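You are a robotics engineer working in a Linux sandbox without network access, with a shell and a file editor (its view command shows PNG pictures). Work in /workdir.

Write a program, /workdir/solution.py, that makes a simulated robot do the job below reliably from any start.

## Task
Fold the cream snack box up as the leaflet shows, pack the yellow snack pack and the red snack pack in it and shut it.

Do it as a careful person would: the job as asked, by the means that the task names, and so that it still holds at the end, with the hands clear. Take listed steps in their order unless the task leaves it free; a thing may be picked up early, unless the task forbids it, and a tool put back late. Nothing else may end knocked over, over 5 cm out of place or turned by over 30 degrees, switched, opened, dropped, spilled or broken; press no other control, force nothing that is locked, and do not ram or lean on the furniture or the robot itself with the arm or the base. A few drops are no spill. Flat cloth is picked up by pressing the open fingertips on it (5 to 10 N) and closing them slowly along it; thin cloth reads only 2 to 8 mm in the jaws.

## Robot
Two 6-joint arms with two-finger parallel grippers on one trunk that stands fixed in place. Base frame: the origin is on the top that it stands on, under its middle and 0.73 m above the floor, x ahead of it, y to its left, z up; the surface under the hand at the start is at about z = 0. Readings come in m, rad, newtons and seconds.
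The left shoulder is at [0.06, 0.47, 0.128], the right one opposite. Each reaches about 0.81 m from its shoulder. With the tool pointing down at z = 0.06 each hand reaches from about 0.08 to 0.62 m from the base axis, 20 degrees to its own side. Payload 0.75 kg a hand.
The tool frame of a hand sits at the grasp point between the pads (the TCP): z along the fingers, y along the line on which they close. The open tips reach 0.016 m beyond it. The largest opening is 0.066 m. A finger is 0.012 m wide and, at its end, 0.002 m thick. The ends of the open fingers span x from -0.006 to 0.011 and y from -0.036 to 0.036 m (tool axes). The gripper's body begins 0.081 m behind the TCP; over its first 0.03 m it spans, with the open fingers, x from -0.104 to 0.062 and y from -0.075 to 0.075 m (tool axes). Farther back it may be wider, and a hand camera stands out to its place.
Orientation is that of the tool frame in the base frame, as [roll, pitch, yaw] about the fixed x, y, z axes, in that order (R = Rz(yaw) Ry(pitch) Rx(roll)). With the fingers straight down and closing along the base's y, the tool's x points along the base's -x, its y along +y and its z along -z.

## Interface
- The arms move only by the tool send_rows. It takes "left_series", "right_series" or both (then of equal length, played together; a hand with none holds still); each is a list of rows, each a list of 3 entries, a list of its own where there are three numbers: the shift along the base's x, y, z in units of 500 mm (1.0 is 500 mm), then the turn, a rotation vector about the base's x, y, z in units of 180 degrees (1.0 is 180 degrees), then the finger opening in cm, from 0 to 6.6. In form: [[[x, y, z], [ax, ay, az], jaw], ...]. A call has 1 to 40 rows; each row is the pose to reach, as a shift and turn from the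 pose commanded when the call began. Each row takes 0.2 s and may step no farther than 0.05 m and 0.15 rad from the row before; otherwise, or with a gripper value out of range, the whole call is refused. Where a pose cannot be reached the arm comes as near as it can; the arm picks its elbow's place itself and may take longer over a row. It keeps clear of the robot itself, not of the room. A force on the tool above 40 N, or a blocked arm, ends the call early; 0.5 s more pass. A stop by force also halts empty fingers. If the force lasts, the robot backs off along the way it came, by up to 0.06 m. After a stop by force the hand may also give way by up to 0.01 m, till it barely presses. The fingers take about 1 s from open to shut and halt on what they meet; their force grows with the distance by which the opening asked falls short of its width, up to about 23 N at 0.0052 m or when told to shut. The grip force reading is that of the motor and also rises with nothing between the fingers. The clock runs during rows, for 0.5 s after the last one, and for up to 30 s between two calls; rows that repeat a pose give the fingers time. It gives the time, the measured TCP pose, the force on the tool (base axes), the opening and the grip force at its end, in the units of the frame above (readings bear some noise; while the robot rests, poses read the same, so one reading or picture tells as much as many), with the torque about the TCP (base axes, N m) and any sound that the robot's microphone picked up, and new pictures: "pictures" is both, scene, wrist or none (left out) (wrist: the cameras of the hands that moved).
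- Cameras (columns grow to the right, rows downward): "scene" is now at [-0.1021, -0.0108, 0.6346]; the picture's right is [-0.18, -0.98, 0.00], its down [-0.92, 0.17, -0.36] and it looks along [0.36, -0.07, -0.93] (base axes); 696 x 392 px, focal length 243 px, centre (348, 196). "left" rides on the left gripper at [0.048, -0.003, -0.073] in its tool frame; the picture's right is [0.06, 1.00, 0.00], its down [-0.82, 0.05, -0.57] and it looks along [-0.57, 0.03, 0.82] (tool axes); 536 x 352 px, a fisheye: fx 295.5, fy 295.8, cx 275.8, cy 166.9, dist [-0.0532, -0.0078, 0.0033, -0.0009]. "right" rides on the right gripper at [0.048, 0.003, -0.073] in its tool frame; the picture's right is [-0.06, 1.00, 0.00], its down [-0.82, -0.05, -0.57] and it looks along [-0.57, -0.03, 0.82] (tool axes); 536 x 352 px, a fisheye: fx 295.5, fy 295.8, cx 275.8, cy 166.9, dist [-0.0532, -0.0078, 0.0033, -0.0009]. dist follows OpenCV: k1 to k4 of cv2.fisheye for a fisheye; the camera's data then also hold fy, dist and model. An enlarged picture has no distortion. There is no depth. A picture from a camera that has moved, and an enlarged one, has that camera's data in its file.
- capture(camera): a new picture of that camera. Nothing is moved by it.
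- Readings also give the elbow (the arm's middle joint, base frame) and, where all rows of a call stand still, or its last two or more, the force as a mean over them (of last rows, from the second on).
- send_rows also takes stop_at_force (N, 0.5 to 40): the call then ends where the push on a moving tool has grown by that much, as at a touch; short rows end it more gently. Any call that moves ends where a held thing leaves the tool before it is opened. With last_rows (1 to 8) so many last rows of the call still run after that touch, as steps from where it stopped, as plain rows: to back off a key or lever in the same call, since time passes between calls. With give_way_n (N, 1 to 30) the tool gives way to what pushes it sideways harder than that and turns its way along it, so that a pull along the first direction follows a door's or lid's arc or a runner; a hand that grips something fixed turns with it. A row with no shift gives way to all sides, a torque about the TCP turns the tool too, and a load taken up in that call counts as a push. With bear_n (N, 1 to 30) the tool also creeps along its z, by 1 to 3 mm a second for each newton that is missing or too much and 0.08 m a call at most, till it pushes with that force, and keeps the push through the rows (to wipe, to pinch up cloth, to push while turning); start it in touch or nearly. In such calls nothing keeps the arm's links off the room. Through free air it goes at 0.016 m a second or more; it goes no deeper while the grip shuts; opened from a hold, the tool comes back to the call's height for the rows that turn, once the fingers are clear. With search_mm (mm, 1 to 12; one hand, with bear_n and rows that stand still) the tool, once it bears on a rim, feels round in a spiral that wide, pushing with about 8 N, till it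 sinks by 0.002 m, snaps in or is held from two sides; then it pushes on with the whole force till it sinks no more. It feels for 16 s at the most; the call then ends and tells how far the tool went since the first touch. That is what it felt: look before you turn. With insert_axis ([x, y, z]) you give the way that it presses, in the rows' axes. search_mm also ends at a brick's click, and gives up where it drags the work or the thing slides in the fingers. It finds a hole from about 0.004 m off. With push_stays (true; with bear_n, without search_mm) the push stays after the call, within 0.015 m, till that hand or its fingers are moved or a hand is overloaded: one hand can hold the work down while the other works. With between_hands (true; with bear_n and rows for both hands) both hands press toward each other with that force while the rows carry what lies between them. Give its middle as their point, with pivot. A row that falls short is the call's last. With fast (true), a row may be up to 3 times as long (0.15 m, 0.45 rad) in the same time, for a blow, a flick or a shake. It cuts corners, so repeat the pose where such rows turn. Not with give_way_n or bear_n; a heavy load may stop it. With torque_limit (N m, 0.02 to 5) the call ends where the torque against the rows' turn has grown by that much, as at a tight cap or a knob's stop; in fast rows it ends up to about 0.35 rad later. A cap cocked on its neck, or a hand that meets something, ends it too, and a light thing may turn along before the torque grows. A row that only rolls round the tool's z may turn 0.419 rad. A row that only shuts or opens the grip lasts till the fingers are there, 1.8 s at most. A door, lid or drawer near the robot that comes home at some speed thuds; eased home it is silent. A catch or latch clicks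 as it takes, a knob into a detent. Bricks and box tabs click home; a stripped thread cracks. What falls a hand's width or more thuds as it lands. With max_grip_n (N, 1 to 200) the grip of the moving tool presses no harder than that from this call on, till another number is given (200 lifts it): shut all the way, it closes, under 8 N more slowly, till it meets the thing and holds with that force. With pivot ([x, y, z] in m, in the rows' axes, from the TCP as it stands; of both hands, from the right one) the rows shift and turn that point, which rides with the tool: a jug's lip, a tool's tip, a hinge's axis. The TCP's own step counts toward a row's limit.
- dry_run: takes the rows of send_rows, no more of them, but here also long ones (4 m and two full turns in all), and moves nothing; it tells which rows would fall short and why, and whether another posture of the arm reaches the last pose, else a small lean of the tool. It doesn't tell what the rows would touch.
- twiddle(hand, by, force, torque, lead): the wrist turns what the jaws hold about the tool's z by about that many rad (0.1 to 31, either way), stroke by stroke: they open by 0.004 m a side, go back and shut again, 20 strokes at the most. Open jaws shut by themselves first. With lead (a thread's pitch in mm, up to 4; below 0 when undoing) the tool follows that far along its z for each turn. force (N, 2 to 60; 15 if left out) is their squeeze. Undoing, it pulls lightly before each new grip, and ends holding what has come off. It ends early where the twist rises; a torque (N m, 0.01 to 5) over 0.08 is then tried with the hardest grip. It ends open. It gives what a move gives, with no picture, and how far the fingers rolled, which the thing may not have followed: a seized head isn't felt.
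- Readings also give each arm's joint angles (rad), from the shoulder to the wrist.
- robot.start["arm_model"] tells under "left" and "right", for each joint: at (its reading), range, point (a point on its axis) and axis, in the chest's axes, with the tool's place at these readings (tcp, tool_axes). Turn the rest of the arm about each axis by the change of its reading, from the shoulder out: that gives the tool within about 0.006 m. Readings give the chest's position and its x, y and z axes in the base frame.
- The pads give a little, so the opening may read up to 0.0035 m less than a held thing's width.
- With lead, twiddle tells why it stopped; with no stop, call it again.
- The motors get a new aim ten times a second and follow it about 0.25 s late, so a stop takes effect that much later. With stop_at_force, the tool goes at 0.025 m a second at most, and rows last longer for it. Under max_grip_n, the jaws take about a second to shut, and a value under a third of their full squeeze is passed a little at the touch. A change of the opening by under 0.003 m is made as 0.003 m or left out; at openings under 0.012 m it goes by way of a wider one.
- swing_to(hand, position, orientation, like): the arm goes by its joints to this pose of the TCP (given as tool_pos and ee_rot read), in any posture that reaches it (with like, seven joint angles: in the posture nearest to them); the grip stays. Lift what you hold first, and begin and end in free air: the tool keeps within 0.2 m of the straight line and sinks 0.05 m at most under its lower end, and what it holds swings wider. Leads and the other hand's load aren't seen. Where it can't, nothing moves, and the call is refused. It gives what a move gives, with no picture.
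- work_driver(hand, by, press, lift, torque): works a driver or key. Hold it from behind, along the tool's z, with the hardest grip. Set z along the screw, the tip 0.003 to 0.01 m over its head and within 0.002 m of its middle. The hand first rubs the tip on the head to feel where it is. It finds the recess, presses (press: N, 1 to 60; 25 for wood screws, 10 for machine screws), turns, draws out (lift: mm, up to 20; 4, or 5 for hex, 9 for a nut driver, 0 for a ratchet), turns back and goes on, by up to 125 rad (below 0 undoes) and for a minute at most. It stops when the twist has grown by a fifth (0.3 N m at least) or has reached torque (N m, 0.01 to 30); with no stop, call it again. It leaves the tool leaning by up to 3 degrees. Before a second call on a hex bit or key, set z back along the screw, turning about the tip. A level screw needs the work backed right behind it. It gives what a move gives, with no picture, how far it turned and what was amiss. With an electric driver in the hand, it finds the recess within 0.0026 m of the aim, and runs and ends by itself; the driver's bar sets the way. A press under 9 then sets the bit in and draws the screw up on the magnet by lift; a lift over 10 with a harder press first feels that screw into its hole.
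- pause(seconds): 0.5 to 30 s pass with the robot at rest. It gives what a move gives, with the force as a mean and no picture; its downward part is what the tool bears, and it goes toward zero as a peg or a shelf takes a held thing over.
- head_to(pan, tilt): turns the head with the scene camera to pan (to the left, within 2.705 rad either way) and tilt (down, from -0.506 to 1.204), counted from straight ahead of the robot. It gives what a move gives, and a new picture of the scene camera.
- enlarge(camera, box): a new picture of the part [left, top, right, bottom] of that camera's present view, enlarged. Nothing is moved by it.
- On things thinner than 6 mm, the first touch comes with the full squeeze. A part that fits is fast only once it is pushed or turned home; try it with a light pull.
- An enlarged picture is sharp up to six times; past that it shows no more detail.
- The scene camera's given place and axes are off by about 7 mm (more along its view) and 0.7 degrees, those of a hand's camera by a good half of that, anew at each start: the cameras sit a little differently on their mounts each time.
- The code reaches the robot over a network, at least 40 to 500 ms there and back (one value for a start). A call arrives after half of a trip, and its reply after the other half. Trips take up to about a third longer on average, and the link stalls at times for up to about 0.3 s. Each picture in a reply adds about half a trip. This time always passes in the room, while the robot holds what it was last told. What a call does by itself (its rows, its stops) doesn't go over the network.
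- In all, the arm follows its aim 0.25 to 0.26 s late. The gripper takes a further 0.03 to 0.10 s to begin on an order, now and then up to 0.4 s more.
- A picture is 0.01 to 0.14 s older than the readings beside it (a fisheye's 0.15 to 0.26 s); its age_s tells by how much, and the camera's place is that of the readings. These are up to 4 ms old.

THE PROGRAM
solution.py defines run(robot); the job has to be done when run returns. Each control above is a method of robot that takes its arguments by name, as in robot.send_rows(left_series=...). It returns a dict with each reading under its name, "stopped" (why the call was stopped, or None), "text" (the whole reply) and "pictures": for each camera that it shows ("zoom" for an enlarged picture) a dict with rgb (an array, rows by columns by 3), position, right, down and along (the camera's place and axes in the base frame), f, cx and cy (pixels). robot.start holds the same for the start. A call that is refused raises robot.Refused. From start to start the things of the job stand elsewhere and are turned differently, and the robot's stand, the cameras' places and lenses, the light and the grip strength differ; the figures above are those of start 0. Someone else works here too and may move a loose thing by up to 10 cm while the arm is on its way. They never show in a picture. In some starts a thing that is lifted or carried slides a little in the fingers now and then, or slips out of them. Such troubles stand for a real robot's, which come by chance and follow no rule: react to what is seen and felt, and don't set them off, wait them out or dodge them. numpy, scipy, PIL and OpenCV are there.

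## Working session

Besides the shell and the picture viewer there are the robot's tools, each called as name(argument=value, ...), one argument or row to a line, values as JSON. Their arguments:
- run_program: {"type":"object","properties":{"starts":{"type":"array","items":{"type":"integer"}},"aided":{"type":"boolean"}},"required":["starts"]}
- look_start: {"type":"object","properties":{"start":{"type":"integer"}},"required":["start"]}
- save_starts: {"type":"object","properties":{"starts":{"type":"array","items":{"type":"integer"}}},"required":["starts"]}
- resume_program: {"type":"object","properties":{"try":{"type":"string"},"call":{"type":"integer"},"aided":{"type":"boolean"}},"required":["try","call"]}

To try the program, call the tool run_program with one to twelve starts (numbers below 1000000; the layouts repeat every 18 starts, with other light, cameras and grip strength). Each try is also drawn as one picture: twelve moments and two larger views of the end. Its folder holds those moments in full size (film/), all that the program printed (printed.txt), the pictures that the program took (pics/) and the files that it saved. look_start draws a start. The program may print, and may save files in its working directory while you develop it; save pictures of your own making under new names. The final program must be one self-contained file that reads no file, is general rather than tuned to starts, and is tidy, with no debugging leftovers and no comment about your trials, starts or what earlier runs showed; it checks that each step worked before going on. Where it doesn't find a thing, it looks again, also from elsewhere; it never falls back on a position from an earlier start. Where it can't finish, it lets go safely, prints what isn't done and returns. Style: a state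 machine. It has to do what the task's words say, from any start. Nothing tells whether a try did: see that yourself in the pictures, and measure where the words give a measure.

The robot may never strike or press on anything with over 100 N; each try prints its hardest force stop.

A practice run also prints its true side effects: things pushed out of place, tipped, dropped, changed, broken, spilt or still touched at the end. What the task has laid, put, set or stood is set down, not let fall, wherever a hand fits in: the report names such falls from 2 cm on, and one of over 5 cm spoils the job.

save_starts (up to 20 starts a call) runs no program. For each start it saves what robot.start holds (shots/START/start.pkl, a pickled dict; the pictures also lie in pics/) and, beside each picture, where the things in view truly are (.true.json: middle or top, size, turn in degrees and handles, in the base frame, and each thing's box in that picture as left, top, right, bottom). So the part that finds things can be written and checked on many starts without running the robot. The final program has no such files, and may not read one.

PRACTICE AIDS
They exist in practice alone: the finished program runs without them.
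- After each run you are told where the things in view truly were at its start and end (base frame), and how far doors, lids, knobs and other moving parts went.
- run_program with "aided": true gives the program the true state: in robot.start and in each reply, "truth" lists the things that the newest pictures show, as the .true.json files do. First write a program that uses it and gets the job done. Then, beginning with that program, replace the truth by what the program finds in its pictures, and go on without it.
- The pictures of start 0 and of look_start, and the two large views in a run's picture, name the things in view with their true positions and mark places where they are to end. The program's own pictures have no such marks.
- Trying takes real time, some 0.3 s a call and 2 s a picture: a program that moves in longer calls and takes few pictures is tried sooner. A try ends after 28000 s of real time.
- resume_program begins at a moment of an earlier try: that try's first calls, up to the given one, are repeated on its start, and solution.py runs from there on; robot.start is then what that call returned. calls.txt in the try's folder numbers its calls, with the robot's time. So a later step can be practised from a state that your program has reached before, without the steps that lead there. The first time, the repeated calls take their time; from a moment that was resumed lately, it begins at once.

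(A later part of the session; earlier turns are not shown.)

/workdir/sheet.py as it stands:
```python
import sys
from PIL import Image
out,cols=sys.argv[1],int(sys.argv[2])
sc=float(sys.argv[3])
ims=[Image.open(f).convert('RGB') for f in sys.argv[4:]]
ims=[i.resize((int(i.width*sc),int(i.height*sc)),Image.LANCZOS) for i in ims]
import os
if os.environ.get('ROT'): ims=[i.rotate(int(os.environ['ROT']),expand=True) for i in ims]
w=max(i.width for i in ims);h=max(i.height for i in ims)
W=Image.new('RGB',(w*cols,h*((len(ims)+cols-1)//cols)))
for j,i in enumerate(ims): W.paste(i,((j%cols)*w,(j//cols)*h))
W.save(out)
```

```bash
cd /workdir && awk '$2>620' runs/100_start235/calls.txt | awk '{printf "%s:%s:%s ", $1,$2,substr($4,1,4)} END {print ""}' | fold -w 220; ls runs/100_start235/pics | grep png | tr '\n' ' '; cat src/k_job.py; cat mk.sh
```

```text
265:622.0:send 266:624.0:send 267:628.8:send 268:631.7:send 269:631.8:capt 270:632.0:enla 271:639.1:send 272:641.0:send 273:641.1:capt 274:643.6:send 275:645.1:send 276:646.3:send 277:647.5:send 278:648.6:send 279:649.7:
paus 280:652.4:send 281:654.4:send 282:659.2:send 283:660.8:send 284:661.0:capt 285:661.2:enla 286:672.8:send 287:672.9:capt 288:674.6:send 289:675.4:send 290:676.5:send 291:677.7:send 292:681.4:send 293:682.4:send 294:6
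84.0:send 295:687.2:send 296:687.3:capt 297:687.5:enla 298:693.4:send 299:695.2:send 300:695.3:capt 301:698.1:send 302:699.3:send 303:700.1:send 304:701.2:send 305:702.4:send 306:705.7:send 307:708.4:paus 308:710.8:send 
309:712.9:send 310:714.5:send 311:715.7:send 312:717.6:send 313:722.4:send 314:724.0:send 315:724.2:capt 316:724.4:enla 317:731.8:send 318:735.0:send 319:735.2:capt 320:737.9:send 321:739.4:send 322:740.6:send 323:743.7:
send 324:746.7:send 325:750.4:paus 326:753.0:send 327:755.2:send 328:760.1:send 329:763.0:send 330:763.1:capt 331:763.3:enla 332:772.3:send 333:775.0:send 334:775.1:capt 335:777.8:send 336:779.3:send 337:784.4:send 338:7
87.3:send 339:788.1:send 340:789.1:send 341:790.0:send 342:790.9:send 343:792.1:send 344:793.7:paus 345:795.5:send 346:796.5:send 347:798.0:send 348:799.5:send 349:800.6:send 350:802.3:send 351:804.1:send 352:805.1:send 
353:807.0:send 354:808.1:send 355:809.9:send 356:812.0:send 357:816.8:send 358:820.8:send 359:821.0:capt 360:821.1:enla 361:831.2:send 362:834.6:send 363:838.7:send 364:838.8:capt 365:841.6:send 366:843.1:send 367:846.0:
send 368:846.9:send 369:847.7:send 370:848.7:send 371:849.6:send 372:851.2:send 373:853.0:send 374:857.9:send 375:861.3:send 376:862.3:swin 377:863.1:swin 378:863.3:capt 379:863.5:enla 380:871.5:send 381:873.5:send 382:8
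73.7:capt 383:876.6:send 384:878.0:send 385:881.4:send 386:882.8:send 387:883.6:send 388:884.6:send 389:885.5:send 390:887.3:send 391:888.9:send 392:893.7:send 393:895.6:send 394:896.6:swin 395:897.5:swin 396:897.6:capt 
397:897.8:enla 398:927.5:send 399:927.7:capt 400:929.4:send 401:930.2:send 402:931.2:send 403:932.5:send 404:936.1:send 405:937.2:send 406:938.8:send 407:942.1:send 408:942.3:capt 409:942.5:enla 410:948.9:send 411:951.3:
send 412:951.5:capt 413:954.1:send 414:955.6:send 415:958.9:send 416:959.7:send 417:960.5:send 418:961.5:send 419:962.5:send 420:964.3:send 421:966.0:send 422:970.8:send 423:975.6:send 424:976.5:swin 425:977.4:swin 426:9
77.5:capt 427:977.7:enla 428:986.7:send 429:988.8:send 430:989.0:capt 431:991.7:send 432:993.1:send 433:996.9:send 434:998.0:send 435:998.8:send 436:999.7:send 437:1000.7:send 438:1001.5:send 439:1003.5:send 440:1005.2:s
end 441:1010.0:send 442:1012.9:send 443:1013.8:swin 444:1014.6:swin 445:1014.7:capt 446:1015.0:enla 447:1022.5:send 448:1022.6:capt 449:1025.3:send 450:1026.7:send 451:1030.1:send 452:1031.0:send 453:1031.8:send 454:1032
.8:send 455:1033.7:send 456:1035.3:send 457:1037.0:send 458:1041.7:send 459:1042.6:swin 460:1043.5:swin 461:1043.6:capt 462:1043.8:enla 463:1051.1:send 464:1052.9:send 465:1053.0:capt 466:1055.7:send 467:1057.1:send 468:
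1060.4:send 469:1061.5:send 470:1062.4:send 471:1063.2:send 472:1064.2:send 473:1065.1:send 474:1066.9:send 475:1068.6:send 476:1072.6:send 477:1073.5:swin 478:1074.3:swin 479:1074.5:capt 480:1074.7:enla 481:1085.2:send 
482:1088.8:send 483:1089.0:capt 484:1091.6:send 485:1093.0:send 486:1096.5:send 487:1097.5:send 488:1098.4:send 489:1099.2:send 490:1100.2:send 491:1101.1:send 492:1102.9:send 493:1104.6:send 494:1109.4:send 495:1113.2:s
end 496:1114.1:swin 497:1115.0:swin 498:1115.2:capt 499:1115.4:enla 500:1122.6:send 501:1125.9:send 502:1126.0:capt 503:1128.7:send 504:1130.2:send 505:1133.8:send 506:1134.6:send 507:1135.5:send 508:1136.3:send 509:1137
.2:send 510:1138.2:send 511:1139.8:paus 512:1141.1:send 513:1142.1:send 514:1143.2:send 515:1144.2:send 516:1145.2:send 517:1146.5:send 518:1147.7:send 519:1148.8:send 520:1150.2:send 521:1151.3:send 522:1152.9:send 523:
1154.9:send 524:1159.7:send 525:1163.4:send 526:1163.5:capt 527:1163.7:enla 528:1192.7:send 529:1192.9:capt 530:1194.6:send 531:1195.5:send 532:1196.4:send 533:1197.4:send 534:1198.6:send 535:1202.4:send 536:1203.3:send 
537:1204.5:send 538:1206.3:send 539:1209.4:send 540:1209.5:capt 541:1209.7:enla 542:1216.4:send 543:1220.4:send 544:1220.6:capt 545:1223.3:send 546:1224.7:send 547:1227.7:send 548:1228.6:send 549:1229.4:send 550:1230.4:s
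end 551:1231.3:send 552:1233.1:send 553:1234.8:send 554:1239.6:send 555:1241.6:send 556:1242.5:swin 557:1243.4:swin 558:1243.5:capt 559:1243.8:enla 560:1251.2:send 561:1253.2:send 562:1253.4:capt 563:1256.1:send 564:1257
.6:send 565:1260.3:send 566:1261.6:send 567:1262.5:send 568:1263.7:send 569:1264.5:send 570:1266.1:send 571:1268.0:send 572:1272.6:send 573:1273.4:swin 574:1274.3:swin 575:1274.5:capt 576:1274.7:enla 577:1283.7:send 578:
1285.5:send 579:1285.6:capt 580:1288.2:send 581:1289.6:send 582:1292.1:send 583:1293.0:send 584:1293.8:send 585:1294.9:send 586:1295.7:send 587:1297.6:send 588:1299.2:send 589:1304.0:send 590:1304.9:send 591:1305.7:swin 
592:1306.6:swin 593:1306.8:capt 594:1307.0:enla 595:1333.1:send 596:1333.2:capt 597:1335.0:send 598:1335.8:send 599:1336.7:send 600:1337.7:send 601:1339.0:send 602:1342.6:send 603:1343.8:send 604:1345.5:send 605:1350.2:s
end 606:1351.0:send 607:1351.2:capt 608:1351.4:enla 609:1358.1:send 610:1361.4:send 611:1361.5:capt 612:1364.2:send 613:1365.7:send 614:1368.7:send 615:1369.5:send 616:1370.4:send 617:1371.8:send 618:1372.8:send 619:1374
.1:send 620:1375.7:paus 621:1376.9:send 622:1378.0:send 623:1379.0:send 624:1380.0:send 625:1381.1:send 626:1382.3:send 627:1383.6:send 628:1384.6:send 629:1386.0:send 630:1387.1:send 631:1388.7:send 632:1390.7:send 633:
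1395.5:send 634:1399.3:send 635:1399.5:capt 636:1399.7:enla 637:1411.2:send 638:1414.0:send 639:1414.1:capt 640:1416.8:send 641:1418.3:send 642:1421.5:send 643:1422.4:send 644:1423.3:send 645:1424.1:send 646:1425.2:send 
647:1426.0:send 648:1427.7:send 649:1429.5:send 650:1434.3:send 651:1438.3:send 652:1439.2:swin 653:1440.1:swin 
000_left.png 000_right.png 000_scene.png 005_scene.png 006_scene.png 007_zoom.png 008_scene.png 009_scene.png 010_zoom.png 011_scene.png 012_zoom.png 014_left.png 019_left.png 023_left.png 028_left.png 033_left.png 037_left.png 041_left.png 045_left.png 049_left.png 054_left.png 058_left.png 062_scene.png 064_right.png 068_right.png 072_right.png 079_right.png 084_right.png 089_right.png 094_right.png 098_right.png 104_right.png 110_right.png 116_right.png 120_scene.png 121_scene.png 122_zoom.png 127_scene.png 139_scene.png 140_zoom.png 143_scene.png 169_scene.png 170_zoom.png 173_scene.png 183_scene.png 184_zoom.png 186_scene.png 197_scene.png 198_zoom.png 201_scene.png 213_scene.png 214_zoom.png 217_scene.png 232_scene.png 233_zoom.png 238_scene.png 249_scene.png 250_zoom.png 252_scene.png 261_scene.png 262_zoom.png 264_scene.png 274_scene.png 275_zoom.png 278_scene.png 288_scene.png 289_zoom.png 292_scene.png 303_scene.png 304_zoom.png 307_scene.png 318_scene.png 319_zoom.png 321_scene.png 330_scene.png 331_zoom.png 334_scene.png 349_scene.png 350_zoom.png 353_scene.png 364_scene.png 365_zoom.png 368_scene.png 394_scene.png 395_zoom.png 399_scene.png 413_scene.png 414_zoom.png 417_scene.png 431_scene.png 432_zoom.png 434_scene.png 443_scene.png 444_zoom.png 447_scene.png 461_scene.png 462_zoom.png 465_scene.png 480_scene.png 481_zoom.png 483_scene.png 496_scene.png 497_zoom.png 500_scene.png 514_scene.png 515_zoom.png 518_scene.png 533_scene.png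 534_zoom.png 537_scene.png 561_scene.png 562_zoom.png 564_scene.png 575_scene.png 576_zoom.png 579_scene.png 593_scene.png 594_zoom.png 597_scene.png 610_scene.png 611_zoom.png 614_scene.png 628_scene.png 629_zoom.png 631_scene.png 642_scene.png 643_zoom.png 646_scene.png 670_scene.png 671_zoom.png 674_scene.png 

# ---------------------------------------------------------------- which steps are due
# Each function gives, by name, the steps that the box as it stands calls for; `tries` counts those that were made.

def lies_flat(world, tries, wall):
    """Whether the fold of a wall has yet to be started; if that fails twice, it is raised all the same."""
    return world.box.bend(family(wall)[:2]) < 7 and tries[Tip, wall] < tries[Raise, wall] + 2


def sides_due(world, tries):
    """A side that lies flat is first lifted a little, so that a finger gets under its edge."""
    steps = {}
    for name in 'left side', 'right side':
        if world.box.angles[name] < 4.5 and tries[Raise, f'{name} a little'] <= 2 * tries[Raise, name] + 1:
            steps[f'{name} a little'] = Raise(world, [name], [(30,)], {name: 10}, ((0, 30), (0, 15)), 26, (8, 14), hold=.5, step=3.5)
        elif world.box.angles[name] < 82 - 2 * min(tries[Raise, name], 4):
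            expected = {name: 88} | dict.fromkeys(family(name)[1:], -20)
            steps[name] = Raise(world, [name], [(149,)], expected, ((135, 148), (8, 10)), 11, (8, 16), hold=10, jam=20)
    return steps


def ears_due(world, tries):
    """The ears, back ones first; then the sides once more, which have given way a little."""
    angles = world.box.angles
    for end in 'back', 'front':
        steps = {name: Ear(world, name, min(157 + 5 * tries[Ear, name], 165))
                 for name in (f'left {end} ear', f'right {end} ear') if angles[name] < 86 - 3 * tries[Ear, name]}
        if steps:
            return steps
    return {f'{name} again': Raise(world, [name], [(94 + 5 * n,)], {name: 88}, ((0,), (4,)), 11, (6, 16, -4), hold=.5)
            for name in ('left side', 'right side') for n in [tries[Raise, f'{name} again']] if angles[name] < 86 - 2 * n}


def front_due(world, tries):
    name = 'front wall'
    if latched(world.box):
        unheard = world.rig.clicks < world.clicks_due and tries[Seat, name] < 3
        return {name: Seat(world)} if unheard else {}
    if lies_flat(world, tries, name):
        return {name: Tip(world, name, min(38 + 8 * tries[Tip, name], 60))}
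    if world.box.angles[name] < 30:
        return {name: Raise(world, FRONT, [(30, 8, 8), (60, 10, 12), (92, 12, 14)], dict(zip(FRONT, (49, 3, 6))), ((0, 100), (4, 4.5)),
                            7 + 3 * min(tries[Raise, name], 3), (16, 8, 26), short=2 * MM)}
    return {name: Roll(world)}


def back_due(world, tries):
    name = 'back wall'
    if world.box.angles[name] > 33 and world.box.bend(LID[:2]) > 52:
        return {}
    if lies_flat(world, tries, name):
        return {name: Tip(world, name, min(42 + 8 * tries[Tip, name], 60))}
    flap = world.box.angles['lid flap']
    n = 3 if flap < 25 else 2  # a folded flap is pushed at its crease
    return {name: Raise(world, LID[:n], [(92, 8, 0)[:n], (92, 45, 1)[:n]], dict(zip(LID, (42, 21, flap * (n < 3)))), ((0, 100), (1.5, 2)),
                        4 + min(tries[Raise, name], 3), (26, 16), short=2 * MM, step=3)}


def wings_due(world, tries):
    return {name: Twist(world, name, 125) if world.box.angles[name] < 52 else Crimp(world, name, max(.018 - .006 * tries[Crimp, name], .007))
            for name in ('left lid wing', 'right lid wing') if world.box.angles[name] < 87}


def flap_due(world, tries):
    name = 'lid flap'
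    return {name: Twist(world, name, min(128 + 6 * tries[Twist, name], 140))} if world.box.angles[name] < 55 else {}


def packs_due(world, _):
    for colour, other in itertools.permutations(COLOURS):
        if not world.well_laid(colour):
            return {colour: Pack(world, colour, (-36 * np.sign(world.across_box(other)),) if other in world.packed() else (-36, 36))}
    return {}


def lid_due(world, tries):
    if not closed(world.box):
        return {'lid': Shut(world)}
    pressed = tries[PressShut, 'lid']
    if pressed and world.box.bend(LID[:2]) > max(179 - 1.5 * pressed, 176):
        return {}
    if pressed > 3:
        raise GiveUp('the lid stays ajar')
    return {'lid': PressShut(world)}


def come_undone(world):
    """The states whose work on the open box has yet to be done, or has been lost."""
    lid, angles = world.box.bend(LID[:2]), world.box.angles
    lost = {'back': lid < 38, 'wings': min(angles['left lid wing'], angles['right lid wing']) < 76,
            'flap': angles['lid flap'] < 45, 'pack': not all(map(world.well_laid, COLOURS))}
    return [state for state in lost if lost[state] and lid < 110]


# ---------------------------------------------------------------- the state machine

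SIGHTS = 10
State = collections.namedtuple('State', 'aim due limit following')
STATES = {
    'survey': State('finding the box and the snack packs', None, 4, 'calibrate'),
    'calibrate': State('finding where the hands truly are', None, 12, 'sides'),
    'sides': State('raising the sides', sides_due, 40, 'ears'),
    'ears': State('folding the ears in', ears_due, 32, 'front'),
    'front': State('rolling the front wall in', front_due, 20, 'back'),
    'back': State('raising the back wall', back_due, 16, 'wings'),
    'wings': State('folding the wings in', wings_due, 24, 'flap'),
    'flap': State('folding the flap in', flap_due, 10, 'pack'),
    'pack': State('packing the snack packs', packs_due, 20, 'shut'),
    'shut': State('shutting the lid', lid_due, 18, 'check'),
    'check': State('seeing that the lid stays shut', None, 6, 'done'),
}


class Job(Hands):
    """Each pass through a state does the one step that is due, sees what came of it and names the next state."""

    def __init__(self, world):
        super().__init__(world)
        self.state, self.shifts, self.dead_ends, self.last = 'survey', 0, 0, None
        self.visits, self.tries = collections.Counter(), collections.Counter()
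        self.sights, self.visited = {arm.side: [] for arm in self.rig.arms}, {arm.side: [] for arm in self.rig.arms}

    def run(self):
        handlers = {'survey': self.survey, 'calibrate': self.calibrate, 'pack': self.mind_packs, 'shut': self.mind_packs, 'check': self.check}
        troubled = False
        while self.state != 'done':
            self.visits[self.state] += 1
            if self.visits[self.state] > STATES[self.state].limit:
                raise GiveUp('it went wrong too often')
            try:
                if troubled:
                    self.recover()
                troubled, self.state = False, handlers.get(self.state, self.work)()
            except (Retry, ValueError) as trouble:  # the latter from a fit that finds no answer
                print(f'While {STATES[self.state].aim}: {trouble}')
                troubled = True

    def ahead(self):
        """The present state and those that follow it."""
        return list(STATES.values())[list(STATES).index(self.state):]

    def recover(self):
        self.withdraw()
        if self.state != 'survey':
            self.world.look()

    def survey(self):
        self.park()
        self.world.find_blank()
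        self.world.find_surroundings()
        return 'calibrate'

    def calibrate(self):
        for arm in self.rig.arms:
            sights, visited = self.sights[arm.side], self.visited[arm.side]
            if len(sights) < SIGHTS:
                fresh = []
                for q in self.world.viewpoints(arm, visited, SIGHTS - len(sights)):
                    visited.append(q)
                    self.travel({arm: (q - arm.offset, OPEN)})
                    sight = self.world.sight(arm)
                    if sight:
                        fresh.append(sight)
                        calibrate(arm, sights + fresh)
                self.park()
                self.world.confirm()
                sights += fresh
                while len(sights) > 3 and (misses := calibrate(arm, sights)).max() > 3:
                    del sights[np.argmax(misses)]
                return 'calibrate'
        self.world.look()
        return 'sides'

    def work(self):
        """Do the easiest of the steps that are due, or first shift the box to where it is easier."""
        for state in come_undone(self.world):
            if STATES[state] not in self.ahead():
                return state
        steps = STATES[self.state].due(self.world, self.tries)
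        if not steps:
            return STATES[self.state].following
        if self.last not in [(type(step), name) for name, step in steps.items()]:
            for arm in self.rig.arms:
                arm.tried.clear()
        plans = {name: (cost + step.movable * site_cost(step, np.eye(3), np.zeros(3)), parts)
                 for name, step in steps.items() for cost, parts in [step.cast(bound=HOPELESS)]}
        name = min(plans, key=lambda name: plans[name][0])
        step, (cost, parts) = steps[name], plans[name]
        shift = self.plan_shift(step, cost) if step.movable and cost >= (EASY, HARD, HARD, HOPELESS)[min(self.shifts, 3)] else None
        self.told(name, step, cost, parts, shift)
        if not shift and cost >= HOPELESS:
            self.dead_ends += 1
            raise (Retry if self.dead_ends < 3 else GiveUp)('the hands cannot get at the box')
        self.last, self.shifts = (type(step), name), self.shifts + 1 if shift else 0
        step, parts = shift or (step, parts)
        self.world.pending = step.expected
        for part in parts:
            part.arm.tried.append(part.q)
        step.play(*parts)
        self.tries[type(step), name] += 1
        self.world.look()
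        return self.state

    def mind_packs(self):
        """Work on, once the packs are found anew; one that the lid hides is taken to lie where it last did."""
        for colour in COLOURS if not closed(self.world.box) else ():
            with contextlib.suppress(Retry):
                self.world.find_pack(colour)
        return self.work()

    def check(self):
        self.rig.call('pause', seconds=10)
        self.world.pending = Shut.expected
        self.world.look()
        return 'shut' if lid_due(self.world, self.tries) else 'done'

    def outlook(self, step, count=6):
        """The steps that would follow this one if all went as expected."""
        world, steps = self.world.imagined(self.world.box.bent(step.expected)), []
        for state in self.ahead()[:-1]:
            while len(steps) < count and (due := state.due(world, self.tries)):
                steps.append(next(iter(due.values())))
                world = world.imagined(world.box.bent(steps[-1].expected))
                if not steps[-1].expected:
                    break
        return steps

    def plan_shift(self, step, cost):
        """The move that takes the box to the best place for this step, and the hands' parts in it; or None."""
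        best = np.inf, None
        for total, goal, bow in shifts_for(step, cost, self.outlook(step))[:40]:
            if total < best[0]:
                move = (Carry if walls(self.world.box) else Drag)(self.world, goal, bow)
                effort, parts = move.cast(bound=min(cost / 2 + .3, HARD, best[0] - total))
                best = (total + effort, (move, parts)) if parts else best
        return best[1]


def run(robot):
    job = Job(World(Rig(robot)))
    try:
        job.run()
        print('The box is folded, packed and shut.')
    except GiveUp as reason:
        try:
            job.withdraw()
        except Retry as trouble:
            print(f'The hands could not be drawn back: {trouble}')
        print(f'Stopped, as {reason}. Not done:', '; '.join(state.aim for state in job.ahead()))
#!/bin/bash
# mk.sh 'python lines' [snapshot file]
cd /workdir; cat src/[a-y]_*.py dev/hook.py > solution.py; echo "$1" >> solution.py
[ -n "$2" ] && echo "D.snap='$(base64 -w0 $2)'" >> solution.py
python -c "import ast;ast.parse(open('solution.py').read())"
```

```bash
cd /workdir && cat src/f_hands.py
```

```text
# ---------------------------------------------------------------- what the hands do

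PARKED = np.array([0, -.1, 1.4, 0, 1.8, 0])
JOINT_STEP = np.array([.1, .09, .1, .14, .14, .14])
HOLD_FORCE = 20


def finger(R, width=0., side=None):
    """The four corners of a fingertip from the hand's point, and the edges that rise from them.

    Shut, both fingers count as one; of open ones, that on the given side.
    """
    faces = ((-2 * MM, -.445), (2 * MM, .445))
    if width:
        faces = np.sign(R[:, 1] @ side) * np.array([(width / 2 - .75 * MM, .0875), (width / 2 + 1.25 * MM, .445)])
    corners = np.array([(x * 6 * MM, y, 0) for x in (1, -1) for y, _ in faces])
    edges = np.array([(x * .36, slope, -1) for x in (1, -1) for _, slope in faces])
    return corners @ R.T, edges @ R.T


def behind_edge(panel, along, tip, outward, depth, short=0.):
    """Where the hand is when its finger, `depth` past the free edge, bears on the panel from outside."""
    corners, edges = tip
    slope = -(edges @ outward) / edges[:, 2]
    i = np.argmax(slope - .02 * corners[:, 2] / MM)
    flank = unit(Z - outward * slope[i])
    down = flank if flank @ panel.inner > 0 else panel.out
    return panel.at(along, panel.high[1] - short, -CARD / 2) - down * depth - corners[i]


def behind_face(panel, along, out, tip):
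    """Where the hand is when its fingertip is over this point of the outer face and bears on it."""
    p = panel.at(along, out) - tip[0].mean(0)
    return p + panel.inner * short_of(panel, p, tip)


def short_of(panel, p, tip):
    """How far a finger of the hand at p is from the panel's outer face."""
    corners, edges = tip
    local = ((p + corners + edges * np.arange(0, 70, 2)[:, None, None] * MM).reshape(-1, 3) - panel.origin) @ panel.axes
    over = np.all((local[:, :2] > panel.low) & (local[:, :2] < panel.high), 1)
    return -local[over if over.any() else slice(4), 2].max() - CARD / 2


def sole(tip):
    """How far the lowest corner of a fingertip lies under the hand's point."""
    return -tip[0][:, 2].min()


def arm_spheres(arm, readings, width):
    return spheres(arm.side, readings + arm.offset, width) + arm.shift


def spread_over(items, count):
    return [items[i] for i in np.linspace(0, len(items) - 1, count).astype(int)]


class Hands:
    """Moves that the steps are made of."""

    def __init__(self, world):
        self.world, self.rig = world, world.rig

    def hazard(self, arm, path, width, beside):
        """What it costs to take an arm through these joint angles, past the box and the other arm's spheres."""
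        at, sheets = arm_spheres(arm, path, max(width, arm.width)), self.world.sheets()
        guard = own_room(spheres(arm.side, path, max(width, arm.width)))
        gaps = [guard, room(at, self.world.but() + sheets), headroom(at), *(between(at, other) for other in beside)]
        costs = crowding(np.min(gaps, 0), .05) + 10 * (guard < 5 * MM) + (5 * np.maximum(strain(path) - .9, 0)) ** 2 + .015
        return costs[1:].sum(0) + 10 * crossings(at, sheets)

    def route(self, arm, goal, width, beside):
        """The joint angles along a clear route through free air: the best of a few plain ones, improved by trial."""
        start, chance = arm.joints_for(arm.p, arm.R), np.random.default_rng(0)

        def raised(q, by):
            return q - np.array([0, 1, -.3, 0, -.3, 0]) * by

        def path(vias):
            stops = [start, *vias, goal]
            return np.vstack([start] + [np.linspace(a, b, int(np.ceil(np.abs((b - a) / JOINT_STEP).max())) + 1)[1:]
                                        for a, b in zip(stops, stops[1:])])

        def cheapest_of(routes):
            return min(((self.hazard(arm, path(vias), width, beside), np.array(vias)) for vias in routes), key=lambda pair: pair[0])

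        cost, vias = cheapest_of([[raised(start, a), raised(goal, b)] for a, b in itertools.product((0, .25, .5), repeat=2)]
                                 + [[raised(start, a), np.r_[waist, PARKED[1:]], raised(goal, b)]
                                    for a, b, waist in itertools.product((0, .25), (0, .25), (start[0], goal[0]))])
        for spread in np.geomspace(.3, .08, 14):
            if cost > 1.5:
                nudges = chance.normal(0, spread, (10, *vias.shape)) * (chance.random((10, len(vias), 1)) < .6)
                cost, vias = cheapest_of([vias, *vias + nudges])
        return np.vstack([path(vias)[1:], goal])

    def travel(self, goals):
        """Take arms to their joint angles and openings; together, unless they would come too near each other."""
        ends = {arm: [arm_spheres(arm, *end) for end in ((arm.joints(), arm.width), goals.get(arm)) if end] for arm in self.rig.arms}
        paths = {arm: self.route(arm, *goal, ends[self.rig.other(arm)]) for arm, goal in goals.items()}
        turns = [[arm] for arm in paths]
        if len(paths) == 2:
            times = np.arange(max(map(len, paths.values())))
            gaps = between(*(arm_spheres(arm, path[np.minimum(times, len(path) - 1)], OPEN) for arm, path in paths.items()))
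            turns = [list(paths)] if gaps.min() > min(.05, gaps[0], gaps[-1]) - 4 * MM else turns
        for arms in turns:
            for arm in arms:
                arm.bias = np.zeros(6)
            self.rig.move({arm: [Way(*arm.pose_at(q), goals[arm][1], np.zeros(3)) for q in paths[arm]] for arm in arms}, step=None)

    def reach(self, ways):
        """Bring each hand through free air to its way."""
        self.travel({arm: (arm.joints_for(way.p, way.R), way.width or 0.) for arm, way in ways.items()})

    def park(self):
        """Put the arms out of the head camera's way; after a stop, tell the robot anew where they are to be."""
        self.travel({arm: (PARKED, arm.width) for arm in self.rig.arms if np.abs(arm.joints_for(arm.p, arm.R) - PARKED).max() > 1e-4})
        for arm in self.rig.arms:
            if arm.unsure:
                arm.swing(PARKED)

    def press(self, arm, p, force, tip=None):
        """Set a fingertip down with the hand over the surface point p; tell how much too high it reads."""
        p = p + Z * sole(tip or finger(arm.R))
        arm.move([Way(p + Z * 8 * MM), Way(p + Z * 3 * MM), Way(p, force=-Z * force)])
        for _ in range(4):
            if arm.felt()[2] > .6 * force:
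                return arm.pose()[0][2] - p[2]
            arm.go(arm.p - Z * 2.5 * MM)
        raise Retry('the fingertips met nothing')

    def lift_off(self, *arms):
        ways = {}
        for arm in arms:
            p, height, arm.bias = arm.pose()[0], HOVER, np.zeros(6)
            while height > .01 and strain(arm.joints_for(p + Z * height, arm.R)) > .9:
                height -= .01
            ways[arm] = [Way(p + Z * 3 * MM, force=np.zeros(3)), Way(p + Z * height)]
        if ways:
            self.rig.move(ways)

    def leave(self, *arms):
        self.lift_off(*arms)
        self.park()

    def way_out(self, arm):
        """The point to which a hand gets away best in a straight line."""
        p, other = arm.pose()[0], self.rig.other(arm)
        ways = unit(np.vstack([ROUND[ROUND[:, 2] >= 0], -arm.R[:, 2], Z - arm.R[:, 2]]))
        path = arm.joints_for(np.linspace(p, p + ways * .08, 9), arm.R)
        costs = self.hazard(arm, path, arm.width, [arm_spheres(other, other.joints(), other.width)])
        return p + ways[np.argmin(costs - 2 * ways[:, 2] + 2 * ways @ arm.R[:, 2])] * .08

    def withdraw(self):
        """Let go of whatever the hands are at, draw them back and park them; a move that fails is passed over."""
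        moves = (lambda arm: arm.go(arm.pose()[0], force=np.zeros(3)),
                 lambda arm: arm.go(width=min(OPEN, arm.opening() + .016) if arm.opening() > MM else 0., max_grip_n=200),
                 lambda arm: arm.move([Way(arm.p + Z * 4 * MM), Way(self.way_out(arm))]))
        low = [arm for arm in self.rig.arms if arm.pose()[0][2] < .22]
        for move, arm in itertools.product(moves, sorted(low, key=Arm.opening, reverse=True)):  # a hand that holds the box down goes last
            with contextlib.suppress(Retry):
                move(arm)
        try:
            self.park()
        except Retry:
            for arm in self.rig.arms:
                arm.swing(PARKED)


class Step(Hands):
    """A piece of work on the box as it now stands: its `roles`, the angles `expected` after it, and how to `play` it."""

    roles, expected, movable = (), {}, True

    def __init__(self, world):
        super().__init__(world)
        self.box = world.box

    @staticmethod
    def jointly(lead, helper):
        return 0.

    def cast(self, R=np.eye(3), t=np.zeros(3), bound=np.inf):
        """The cost of the step and the hands' parts in it, were the box turned and shifted like this."""
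        return cast(self.world, self.roles, R, t, bound, self.jointly)

    def through(self, names, keys, step=5):
        """The box at short steps while the named creases go from their present angles through the keys."""
        keys = np.array([[self.box.angles[name] for name in names], *keys], float)
        rows = [np.linspace(a, b, int(np.abs(b - a).sum() / step) + 2)[1:] for a, b in zip(keys, keys[1:])]
        return [self.box.bent(dict(zip(names, row))) for row in np.vstack([keys[:1], *rows])]

    def held(self, lead, xs, ys, best=(0, 0), weight=.1, push=np.zeros(3), panels=('floor',)):
        """The leading role, and that of a hand which holds flat card down at one of these spots, and pushes along it."""
        (tools, costs), packs = POKERS, [self.world.things[colour][0] for colour in self.world.packed()]
        strokes = [((x, y), [Key(spot, box, force=push - Z * HOLD_FORCE) for box in lead.boxes], tools,
                    costs + weight * np.hypot(x - best[0], y - best[1]) / 50 + crowding(room(hand_spheres(spot, tools, 0.), packs), .012))
                   for x in xs for y in ys for spot in [self.box.at(x, y, 3)]]
        return lead, Role(strokes, 0., panels)

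    def take_up(self, hold, pusher, over):
        """Bring both hands over their places and hold the box down."""
        spot = self.box.at(*hold.label, 3)
        self.reach({hold.arm: Way(spot, hold.R).raised(), pusher: over})
        self.world.confirm()
        self.press(hold.arm, spot, HOLD_FORCE)
```

```bash
cd /workdir && P=runs/100_start235/pics; python sheet.py pics/a.png 4 0.62 $P/365_zoom.png $P/368_scene.png $P/395_zoom.png $P/399_scene.png $P/414_zoom.png $P/432_zoom.png $P/444_zoom.png $P/447_scene.png $P/462_zoom.png $P/465_scene.png $P/481_zoom.png $P/483_scene.png $P/534_zoom.png $P/537_scene.png $P/562_zoom.png $P/671_zoom.png; cat src/b_rig.py; cat dev/hook.py; cat cv.sh
```

```text
# ---------------------------------------------------------------- moving the arms

OPEN, HOVER = .066, .07


class Way:
    """A pose of a hand, its opening, and the force that it is to push with there."""

    def __init__(self, p=None, R=None, width=None, force=None):
        self.p, self.R, self.width, self.force = p, R, width, force

    def raised(self, height=HOVER):
        return Way(self.p + Z * height, self.R, self.width)


class Arm:
    """One arm, driven in true coordinates: offsets, sag, friction and spring are fed forward."""

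    def __init__(self, rig, side):
        self.rig, self.side = rig, side
        self.offset, self.shift, self.mount = np.zeros(6), np.zeros(3), np.zeros(6)
        self.width, self.tried = self.opening(), []
        self.forget()
        self.halted()

    def reading(self):
        r = self.rig.reply
        R = Rotation.from_euler('xyz', r[self.side + '_ee_rot']).as_matrix()
        return np.array(r[self.side + '_tool_pos']), R

    def joints(self):
        p, R = self.reading()
        return solve(self.side, p + R[:, 2] * TIP, R)

    def pose_at(self, q):
        *_, p, R = links(self.side, q + self.offset)
        return p + self.shift, R

    def joints_for(self, p, R):
        return solve(self.side, p - self.shift, R) - self.offset

    def pose(self):
        return self.pose_at(self.joints())

    def opening(self):
        return self.rig.reply[self.side + '_grip_width']

    def felt(self):
        return np.array(self.rig.reply[self.side + '_ft_force'])

    def droop(self, q):
        """By how much the joints sag under the arm's weight, and by how much friction holds them back."""
        elbow, wrist, tip, _ = links(self.side, q)
        elbow, wrist, tip = (np.array([elbow, wrist, tip]) - SHOULDER[self.side]) @ [np.cos(q[0]), np.sin(q[0]), 0]
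        return np.radians([[0, 2.55 * wrist, .25 + 1.15 * (tip - elbow), 0, 1.2 * (tip - wrist), 0],
                           [.2, max(.2, 1.55 * wrist - .05), .46, .19, .17, .32]])

    def aim(self, q):
        *_, p, R = links(self.side, q)
        return p - R[:, 2] * TIP, R

    def halted(self):
        """After a stop the robot aims at the pose that it then measured; unless it bears on something, the arm has sagged since."""
        q = self.joints()
        sag, friction = self.droop(q)
        sunk = np.sign(sag) * np.maximum(np.abs(sag) - friction, 0) * (self.force[2] > -5)
        self.sent, self.unsure = self.aim(q - sunk), True

    def forget(self):
        self.p, self.R = self.pose()
        self.force, self.bias, self.heading = np.zeros(3), np.zeros(6), np.zeros(6)

    def swing(self, q):
        """Let the robot take the arm to these joint angles by its own way; after that its aim is known again."""
        p, R = self.command(q, np.zeros(3))
        self.rig.call('swing_to', hand=self.side, position=p.tolist(), like=np.insert(q, 2, 0).tolist(),
                      orientation=Rotation.from_matrix(R).as_euler('xyz').tolist())
        (self.p, self.R), self.sent, self.unsure = self.pose_at(q), (p, R), False

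    def command(self, q, force):
        sag, friction = self.droop(q)
        return self.aim(q - sag + friction * self.heading + spring(self.side, q, force) + self.bias)

    def rows(self, ways, step):
        rows, last = [], self.joints_for(self.p, self.R)
        for way in ways:
            p, R, width, force = (old if new is None else new for old, new in zip(
                (self.p, self.R, self.width, self.force), (way.p, way.R, way.width, way.force)))
            rotation = rotvec(R @ self.R.T)
            n = 1 if step is None else int(max(np.linalg.norm(p - self.p) / step, np.linalg.norm(rotation) / .1,
                                               np.linalg.norm(force - self.force) / 8) - 1e-6) + 1
            for t in np.arange(1, n + 1) / n:
                q = self.joints_for(self.p + (p - self.p) * t, matrix(rotation * t) @ self.R)
                self.heading = np.clip(self.heading + (q - last) / np.radians(.15), -1, 1)
                rows.append((*self.command(q, self.force + (force - self.force) * t),
                             self.width + (width - self.width) * t if width else 0.))
                last = q
            self.p, self.R, self.width, self.force = p, R, width, force
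        return rows

    def move(self, ways, **options):
        return self.rig.move({self: ways}, **options)

    def go(self, p=None, R=None, width=None, force=None, **options):
        return self.move([Way(p, R, width, force)], **options)

    def settle(self, tolerance=1.5 * MM, tries=3):
        """Take out what the joints still lack of the commanded pose."""
        for _ in range(tries):
            if np.linalg.norm(self.pose()[0] - self.p) < tolerance:
                break
            error = self.joints_for(self.p, self.R) - self.joints()
            off = np.abs(error) > np.radians(.08)
            self.bias = np.clip(self.bias + .7 * error * off, -.05, .05)
            self.heading = np.where(off, np.sign(error), self.heading)
            self.go()


class Rig:
    """The robot: both arms and the latest readings."""

    def __init__(self, robot):
        self.robot, self.reply, self.clicks = robot, robot.start, 0
        self.left, self.right = self.arms = Arm(self, 'left'), Arm(self, 'right')

    def other(self, arm):
        return self.right if arm is self.left else self.left

    def call(self, name, **arguments):
        try:
            reply = getattr(self.robot, name)(**arguments)
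        except self.robot.Refused as refusal:
            raise Retry(f'the robot refused: {refusal}') from refusal
        if 'left_tool_pos' in reply:
            self.reply = reply
        self.clicks += 'click' in reply['text']
        return reply

    def move(self, ways, step=.02, carrying=False, **options):
        """Play ways of one arm or both; with step None, row for row as they are given.

        Card that leaves the fingers halts both arms; unless `carrying`, they then go on from there.
        """
        planned = {arm: arm.rows(ways[arm], step) if arm in ways else [(*arm.sent, arm.width)] for arm in self.arms}
        goals = [{arm: path[min(i, len(path) - 1)] for arm, path in planned.items()}
                 for i in range(max(map(len, planned.values())))]
        for _ in range(len(goals) + 20):
            rows = self.short_steps(goals)
            batch, goals = rows[:20], rows[20:]
            reply = self.call('send_rows', **options, **{arm.side + '_series': [
                [((p - arm.sent[0]) / .5).tolist(), (rotvec(R @ arm.sent[1].T) / np.pi).tolist(),
                 float(np.clip(width * 100, 0, 6.6))] for p, R, width in (row[arm] for row in batch)] for arm in self.arms})
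            stop, short = reply['stopped'] or '', [arm for arm in ways if f'{arm.side} hand out of reach' in reply['text']]
            for arm in self.arms:
                arm.sent = batch[-1][arm][:2]
                if stop or arm in short:
                    arm.halted()
            if 'left the tool' in stop and not (carrying or short):
                row = re.search(r'row (\d+)', stop)
                goals = batch[min(int(row[1]) if row else 0, len(batch) - 1):] + goals
            elif stop or short:
                break
            elif not goals:
                return reply
        for arm in self.arms:
            arm.forget()
        raise Retry(stop or 'a pose was out of reach')

    @staticmethod
    def short_steps(goals):
        rows, last = [], {arm: arm.sent for arm in goals[0]}
        for goal in goals:
            change = {arm: (p - last[arm][0], rotvec(R @ last[arm][1].T)) for arm, (p, R, _) in goal.items()}
            n = int(max(max(np.linalg.norm(s) / .048, np.linalg.norm(r) / .145) for s, r in change.values())) + 1
            rows += [{arm: (last[arm][0] + shift * t, matrix(rotation * t) @ last[arm][1], goal[arm][2])
                      for arm, (shift, rotation) in change.items()} for t in np.arange(1, n + 1) / n]
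            last = goal
        return rows


# ---- dev hook: logs truth against estimates, keeps snapshots
import traceback as _tb, time as _t, pickle as _p, base64 as _b
np.set_printoptions(precision=1,suppress=True,linewidth=200)
LOG=open('log.txt','w');T0=_t.time()
def log(*a): print(*a,file=LOG,flush=True)
SHORT={'left side':'LS','right side':'RS','left front ear':'LF','right front ear':'RF','left back ear':'LB','right back ear':'RB','front wall':'F','wall top':'T','inner wall':'I','back wall':'B','lid':'L','lid flap':'P','left lid wing':'LW','right lid wing':'RW'}
class D: n=0;time={};T={};A={};fresh={};shown={};notes=();snap=None;until=None;gauge=None;job=None;quiet=False;steps=0
def _truth(r):
    for x in r.get('truth',[]):
        D.T[x['name']]=x
        if 'now' in x: D.A[x['name'][16:]]=D.fresh[x['name'][16:]]=x['now']
_call=Rig.call
def _counted(s,name,**k):
    t=_t.time()
    try: r=_call(s,name,**k)
    except Retry: D.n+=1;raise
    D.time[name]=D.time.get(name,0)+_t.time()-t
    D.n+=1
    if name in('capture','enlarge','head_to'): _truth(r)
    if r.get('stopped'): log('!!',D.n,r['stopped'][:110],'<',*[f.name+str(f.lineno) for f in _tb.extract_stack()[-6:-2] if f.name not in('move','go','_snapped','work')])
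    for l in r['text'].split('\n'):
        if 'click' in l or 'out of reach' in l or 'thud' in l: log('TEXT',D.n,l[:110])
    return r
Rig.call=_counted
def _peek(w):
    if D.T: w.rig.call('capture',camera='scene')
def _leave(s,*arms):
    s.lift_off(*arms)
    if arms and getattr(s,'expected',None): D.fresh={};_peek(s.world)
    s.park()
Hands.leave=_leave
def _state(w):
    b=D.T.get('cream snack box');o=[]
    for k in SHORT:
        e=w.box.angles[k];t=D.fresh.get(k);v=e if t is None else t
        if abs(v-D.shown.get(k,0))>1.5 or (t is not None and abs(e-t)>3.5):
            o.append(SHORT[k]+('%.0f?'%e if t is None else '%.0f'%t+('(%.0f)'%e if abs(e-t)>2 else '')));D.shown[k]=v
    o.append('@%d,%d,%d'%(*w.box.centre[:2]*1e3,np.degrees(wrap(w.box.yaw))))
    if b: o.append('e%d,%d,%.1f'%(*((w.box.centre-b['centre'])[:2]*1e3).round(),np.degrees(wrap(w.box.yaw-np.radians(b['yaw']))))+(' tilt%d'%b['tilt'] if b['tilt']>1 else ''))
    return ' '.join(o)
_look=World.look;_fit=fit_box;FITS=[]
def fit_box(view,guess,loose,held=None):
    b=_fit(view,guess,loose,held);FITS[:]=[None]*len(FITS)+[(view,)];return b
def _logged(w,expected=None,*more,_look=lambda w,e:_look(w)):
    FITS.clear();t=_t.time();before=w.box;spots=dict(w.spots);expected=expected or dict(w.pending)
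    try: _look(w,expected,*more)
    finally:
        t=_t.time()-t;n=D.n;v=FITS[-1][0]
        log(n,'  look',_state(w),'%.2f'%Outline(v,w.box).share(v)[0],'x%d'%len(FITS) if len(FITS)>2 else '',*['%s moved'%k for k in spots if w.spots[k] is not spots[k]])
        _p.dump(dict(pic={k:x for k,x in v.picture.items() if k!='rgb'},png=cv2.imencode('.png',v.rgb)[1],p=v.p,R=v.R,free=cv2.imencode('.png',v.free)[1],before=before.state(),expected=expected,est=w.box.state(),T=dict(D.T),fresh=dict(D.fresh),A=dict(D.A),t=t),open('look%04d.pkl'%n,'wb'));D.fresh={};FITS.clear()
World.look=_logged
_follow=World.follow
World.follow=lambda w,g,l:_logged(w,{k:g.angles[k] for k in l},g,l,_look=lambda w,e,g,l:_follow(w,g,l))
def _note(s,tag,a):
    if tag.split()[0] in D.notes or type(s).__name__ in D.notes:
        p=a.pose()[0];R=s.box.R.T;D.fresh={};x=''
        if D.T and getattr(s,'expected',None):
            _peek(s.world);x=' '.join('%s%.0f'%(SHORT[k],D.fresh[k]) for k in s.expected if k in D.fresh)
        log(D.n,'   ',tag,a.side[0],R@(p-s.box.centre)*1e3,'e',R@(p-a.p)*1e3,'F',R@-a.felt(),'w%.0f'%(a.opening()*1e3),x)
Hands.note=_note
def _told(s,name,step,cost,parts,shift):
    nm=type(step).__name__+' '+SHORT.get(name,name)
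    if shift: g=shift[0].goal;nm='%s for %s to %d,%d,%d%s'%(type(shift[0]).__name__,nm,*g.centre[:2]*1e3,np.degrees(wrap(g.yaw)),'b%d'%(np.linalg.norm(shift[0].bow)*1e3) if shift[0].bow.any() else '');parts=shift[1]
    log(D.n,nm,'%.1f'%cost,*['%s%s'%(p.arm.side[0],np.round(step.box.R.T@p.R[:,2]*10).astype(int)[:2]) for p in parts or []])
Job.told=_told
def _snap(j):
    w=j.world
    return dict(n=D.n,state=j.state,shifts=j.shifts,last=None,tries={(k[0].__name__,k[1]):v for k,v in j.tries.items()},box=w.box.state(),things=w.things,spots=w.spots,edges=w.edges,mount=w.mount,A=D.A,
      arms=[{k:v for k,v in vars(a).items() if k!='rig'} for a in j.rig.arms])
_work=Job.work
def _snapped(j):
    _p.dump(_snap(j),open('snap%04d.pkl'%D.n,'wb'));D.steps+=1
    if D.until and D.until(j): log('UNTIL');return 'done'
    return _work(j)
Job.work=_snapped
_sight=World.sight;_cal=calibrate;SI=[]
def _sighted(w,arm):
    r=_sight(w,arm);SI.append((arm.side,r));_p.dump(SI,open('sights.pkl','wb'));return r
World.sight=_sighted
MISS={}
def calibrate(arm,sights):
    m=_cal(arm,sights);MISS[arm.side]=m;return m
_calib=Job.calibrate
def _calibrated(j):
    r=_calib(j)
    if r!='calibrate':
        for a in j.rig.arms: log('  cal',a.side[0],len(j.visited[a.side]),'off',np.degrees(a.offset),'shift',a.shift*1e3,'cam',a.mount[:3]*1e3,'miss',MISS[a.side].mean().round(1),MISS[a.side].max().round(1))
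    return r
Job.calibrate=_calibrated
_survey=Job.survey
def _surveyed(j):
    r=_survey(j);w=j.world;o=[]
    for k,n in(('box leaflet','leaflet'),('small board','board'),('red snack pack','red'),('yellow snack pack','yellow')):
        c=w.spots[n]*[1,1,0] if n in w.spots else w.things[n][0][0] if n in w.things else None
        o.append(n[0]+(' none' if c is None else '%d,%d'%(*c[:2]*1e3,)+('e%d'%(np.linalg.norm((c-D.T[k]['centre'])[:2])*1e3) if k in D.T else '')))
    log(D.n,'survey',_state(w),*o,'edges',[round(e[1],2) for e in w.edges[1:]]);return r
Job.survey=_surveyed
_print=print
def print(*a,**k):
    if 'file' not in k: _print(D.n,'PRINT',*a,file=LOG,flush=True)
    _print(*a,**k)
_init=Job.__init__
def _resumed(j,world):
    _init(j,world);D.job=j;_truth(j.rig.robot.start)
    if D.snap:
        s=_p.loads(_b.b64decode(D.snap));w=world;D.n=s['n'];D.A=s['A'];j.state=s['state'];j.shifts=s['shifts'];j.tries.update({(globals()[k[0]],k[1]):v for k,v in s['tries'].items()})
        w.box=Box.of(s['box']);w.things,w.spots,w.edges,w.mount=s['things'],s['spots'],s['edges'],s['mount'];D.shown=dict(w.box.angles)
        for a,v in zip(j.rig.arms,s['arms']): vars(a).update(v)
        w.look()
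Job.__init__=_resumed
_run=run
def run(robot):
    try: _run(robot)
    finally:
        if D.job and D.T and D.job.world.box:
            log('END',D.job.state,' '.join('%s%.0f'%(SHORT[k],D.A[k]) for k in SHORT if k in D.A))
        log('took %.0fs, %d calls, clock %.0f'%(_t.time()-T0,D.n,D.job.rig.reply['clock']),{k:int(v) for k,v in D.time.items()})
#!/bin/bash
# compact view of a run's log
cat runs/$1/log.txt | grep -v "^[0-9]* *\(hooked\|raise\|tipped\|crimp\|seen\|over\|lowered\|astride\|tuck\)\|left the tool\|  cal \|^took\|click" | sed -E 's/ [lr]\[[-0-9 ]*\]//g; s/ @[-0-9,]*//; s/^[0-9]+ +//; s/^look //; s/ ?e-?[0-9]+,-?[0-9]+,-?[0-9.]+//; s/T[0-9]+\(80\) I[0-9]+\(99\)//; s/ side a little/Sl/; s/ side again/Sa/; s/Carry for /C>/; s/ 0\.[89][0-9] $//' | cut -c1-110| tr '\n' ';'; echo
```

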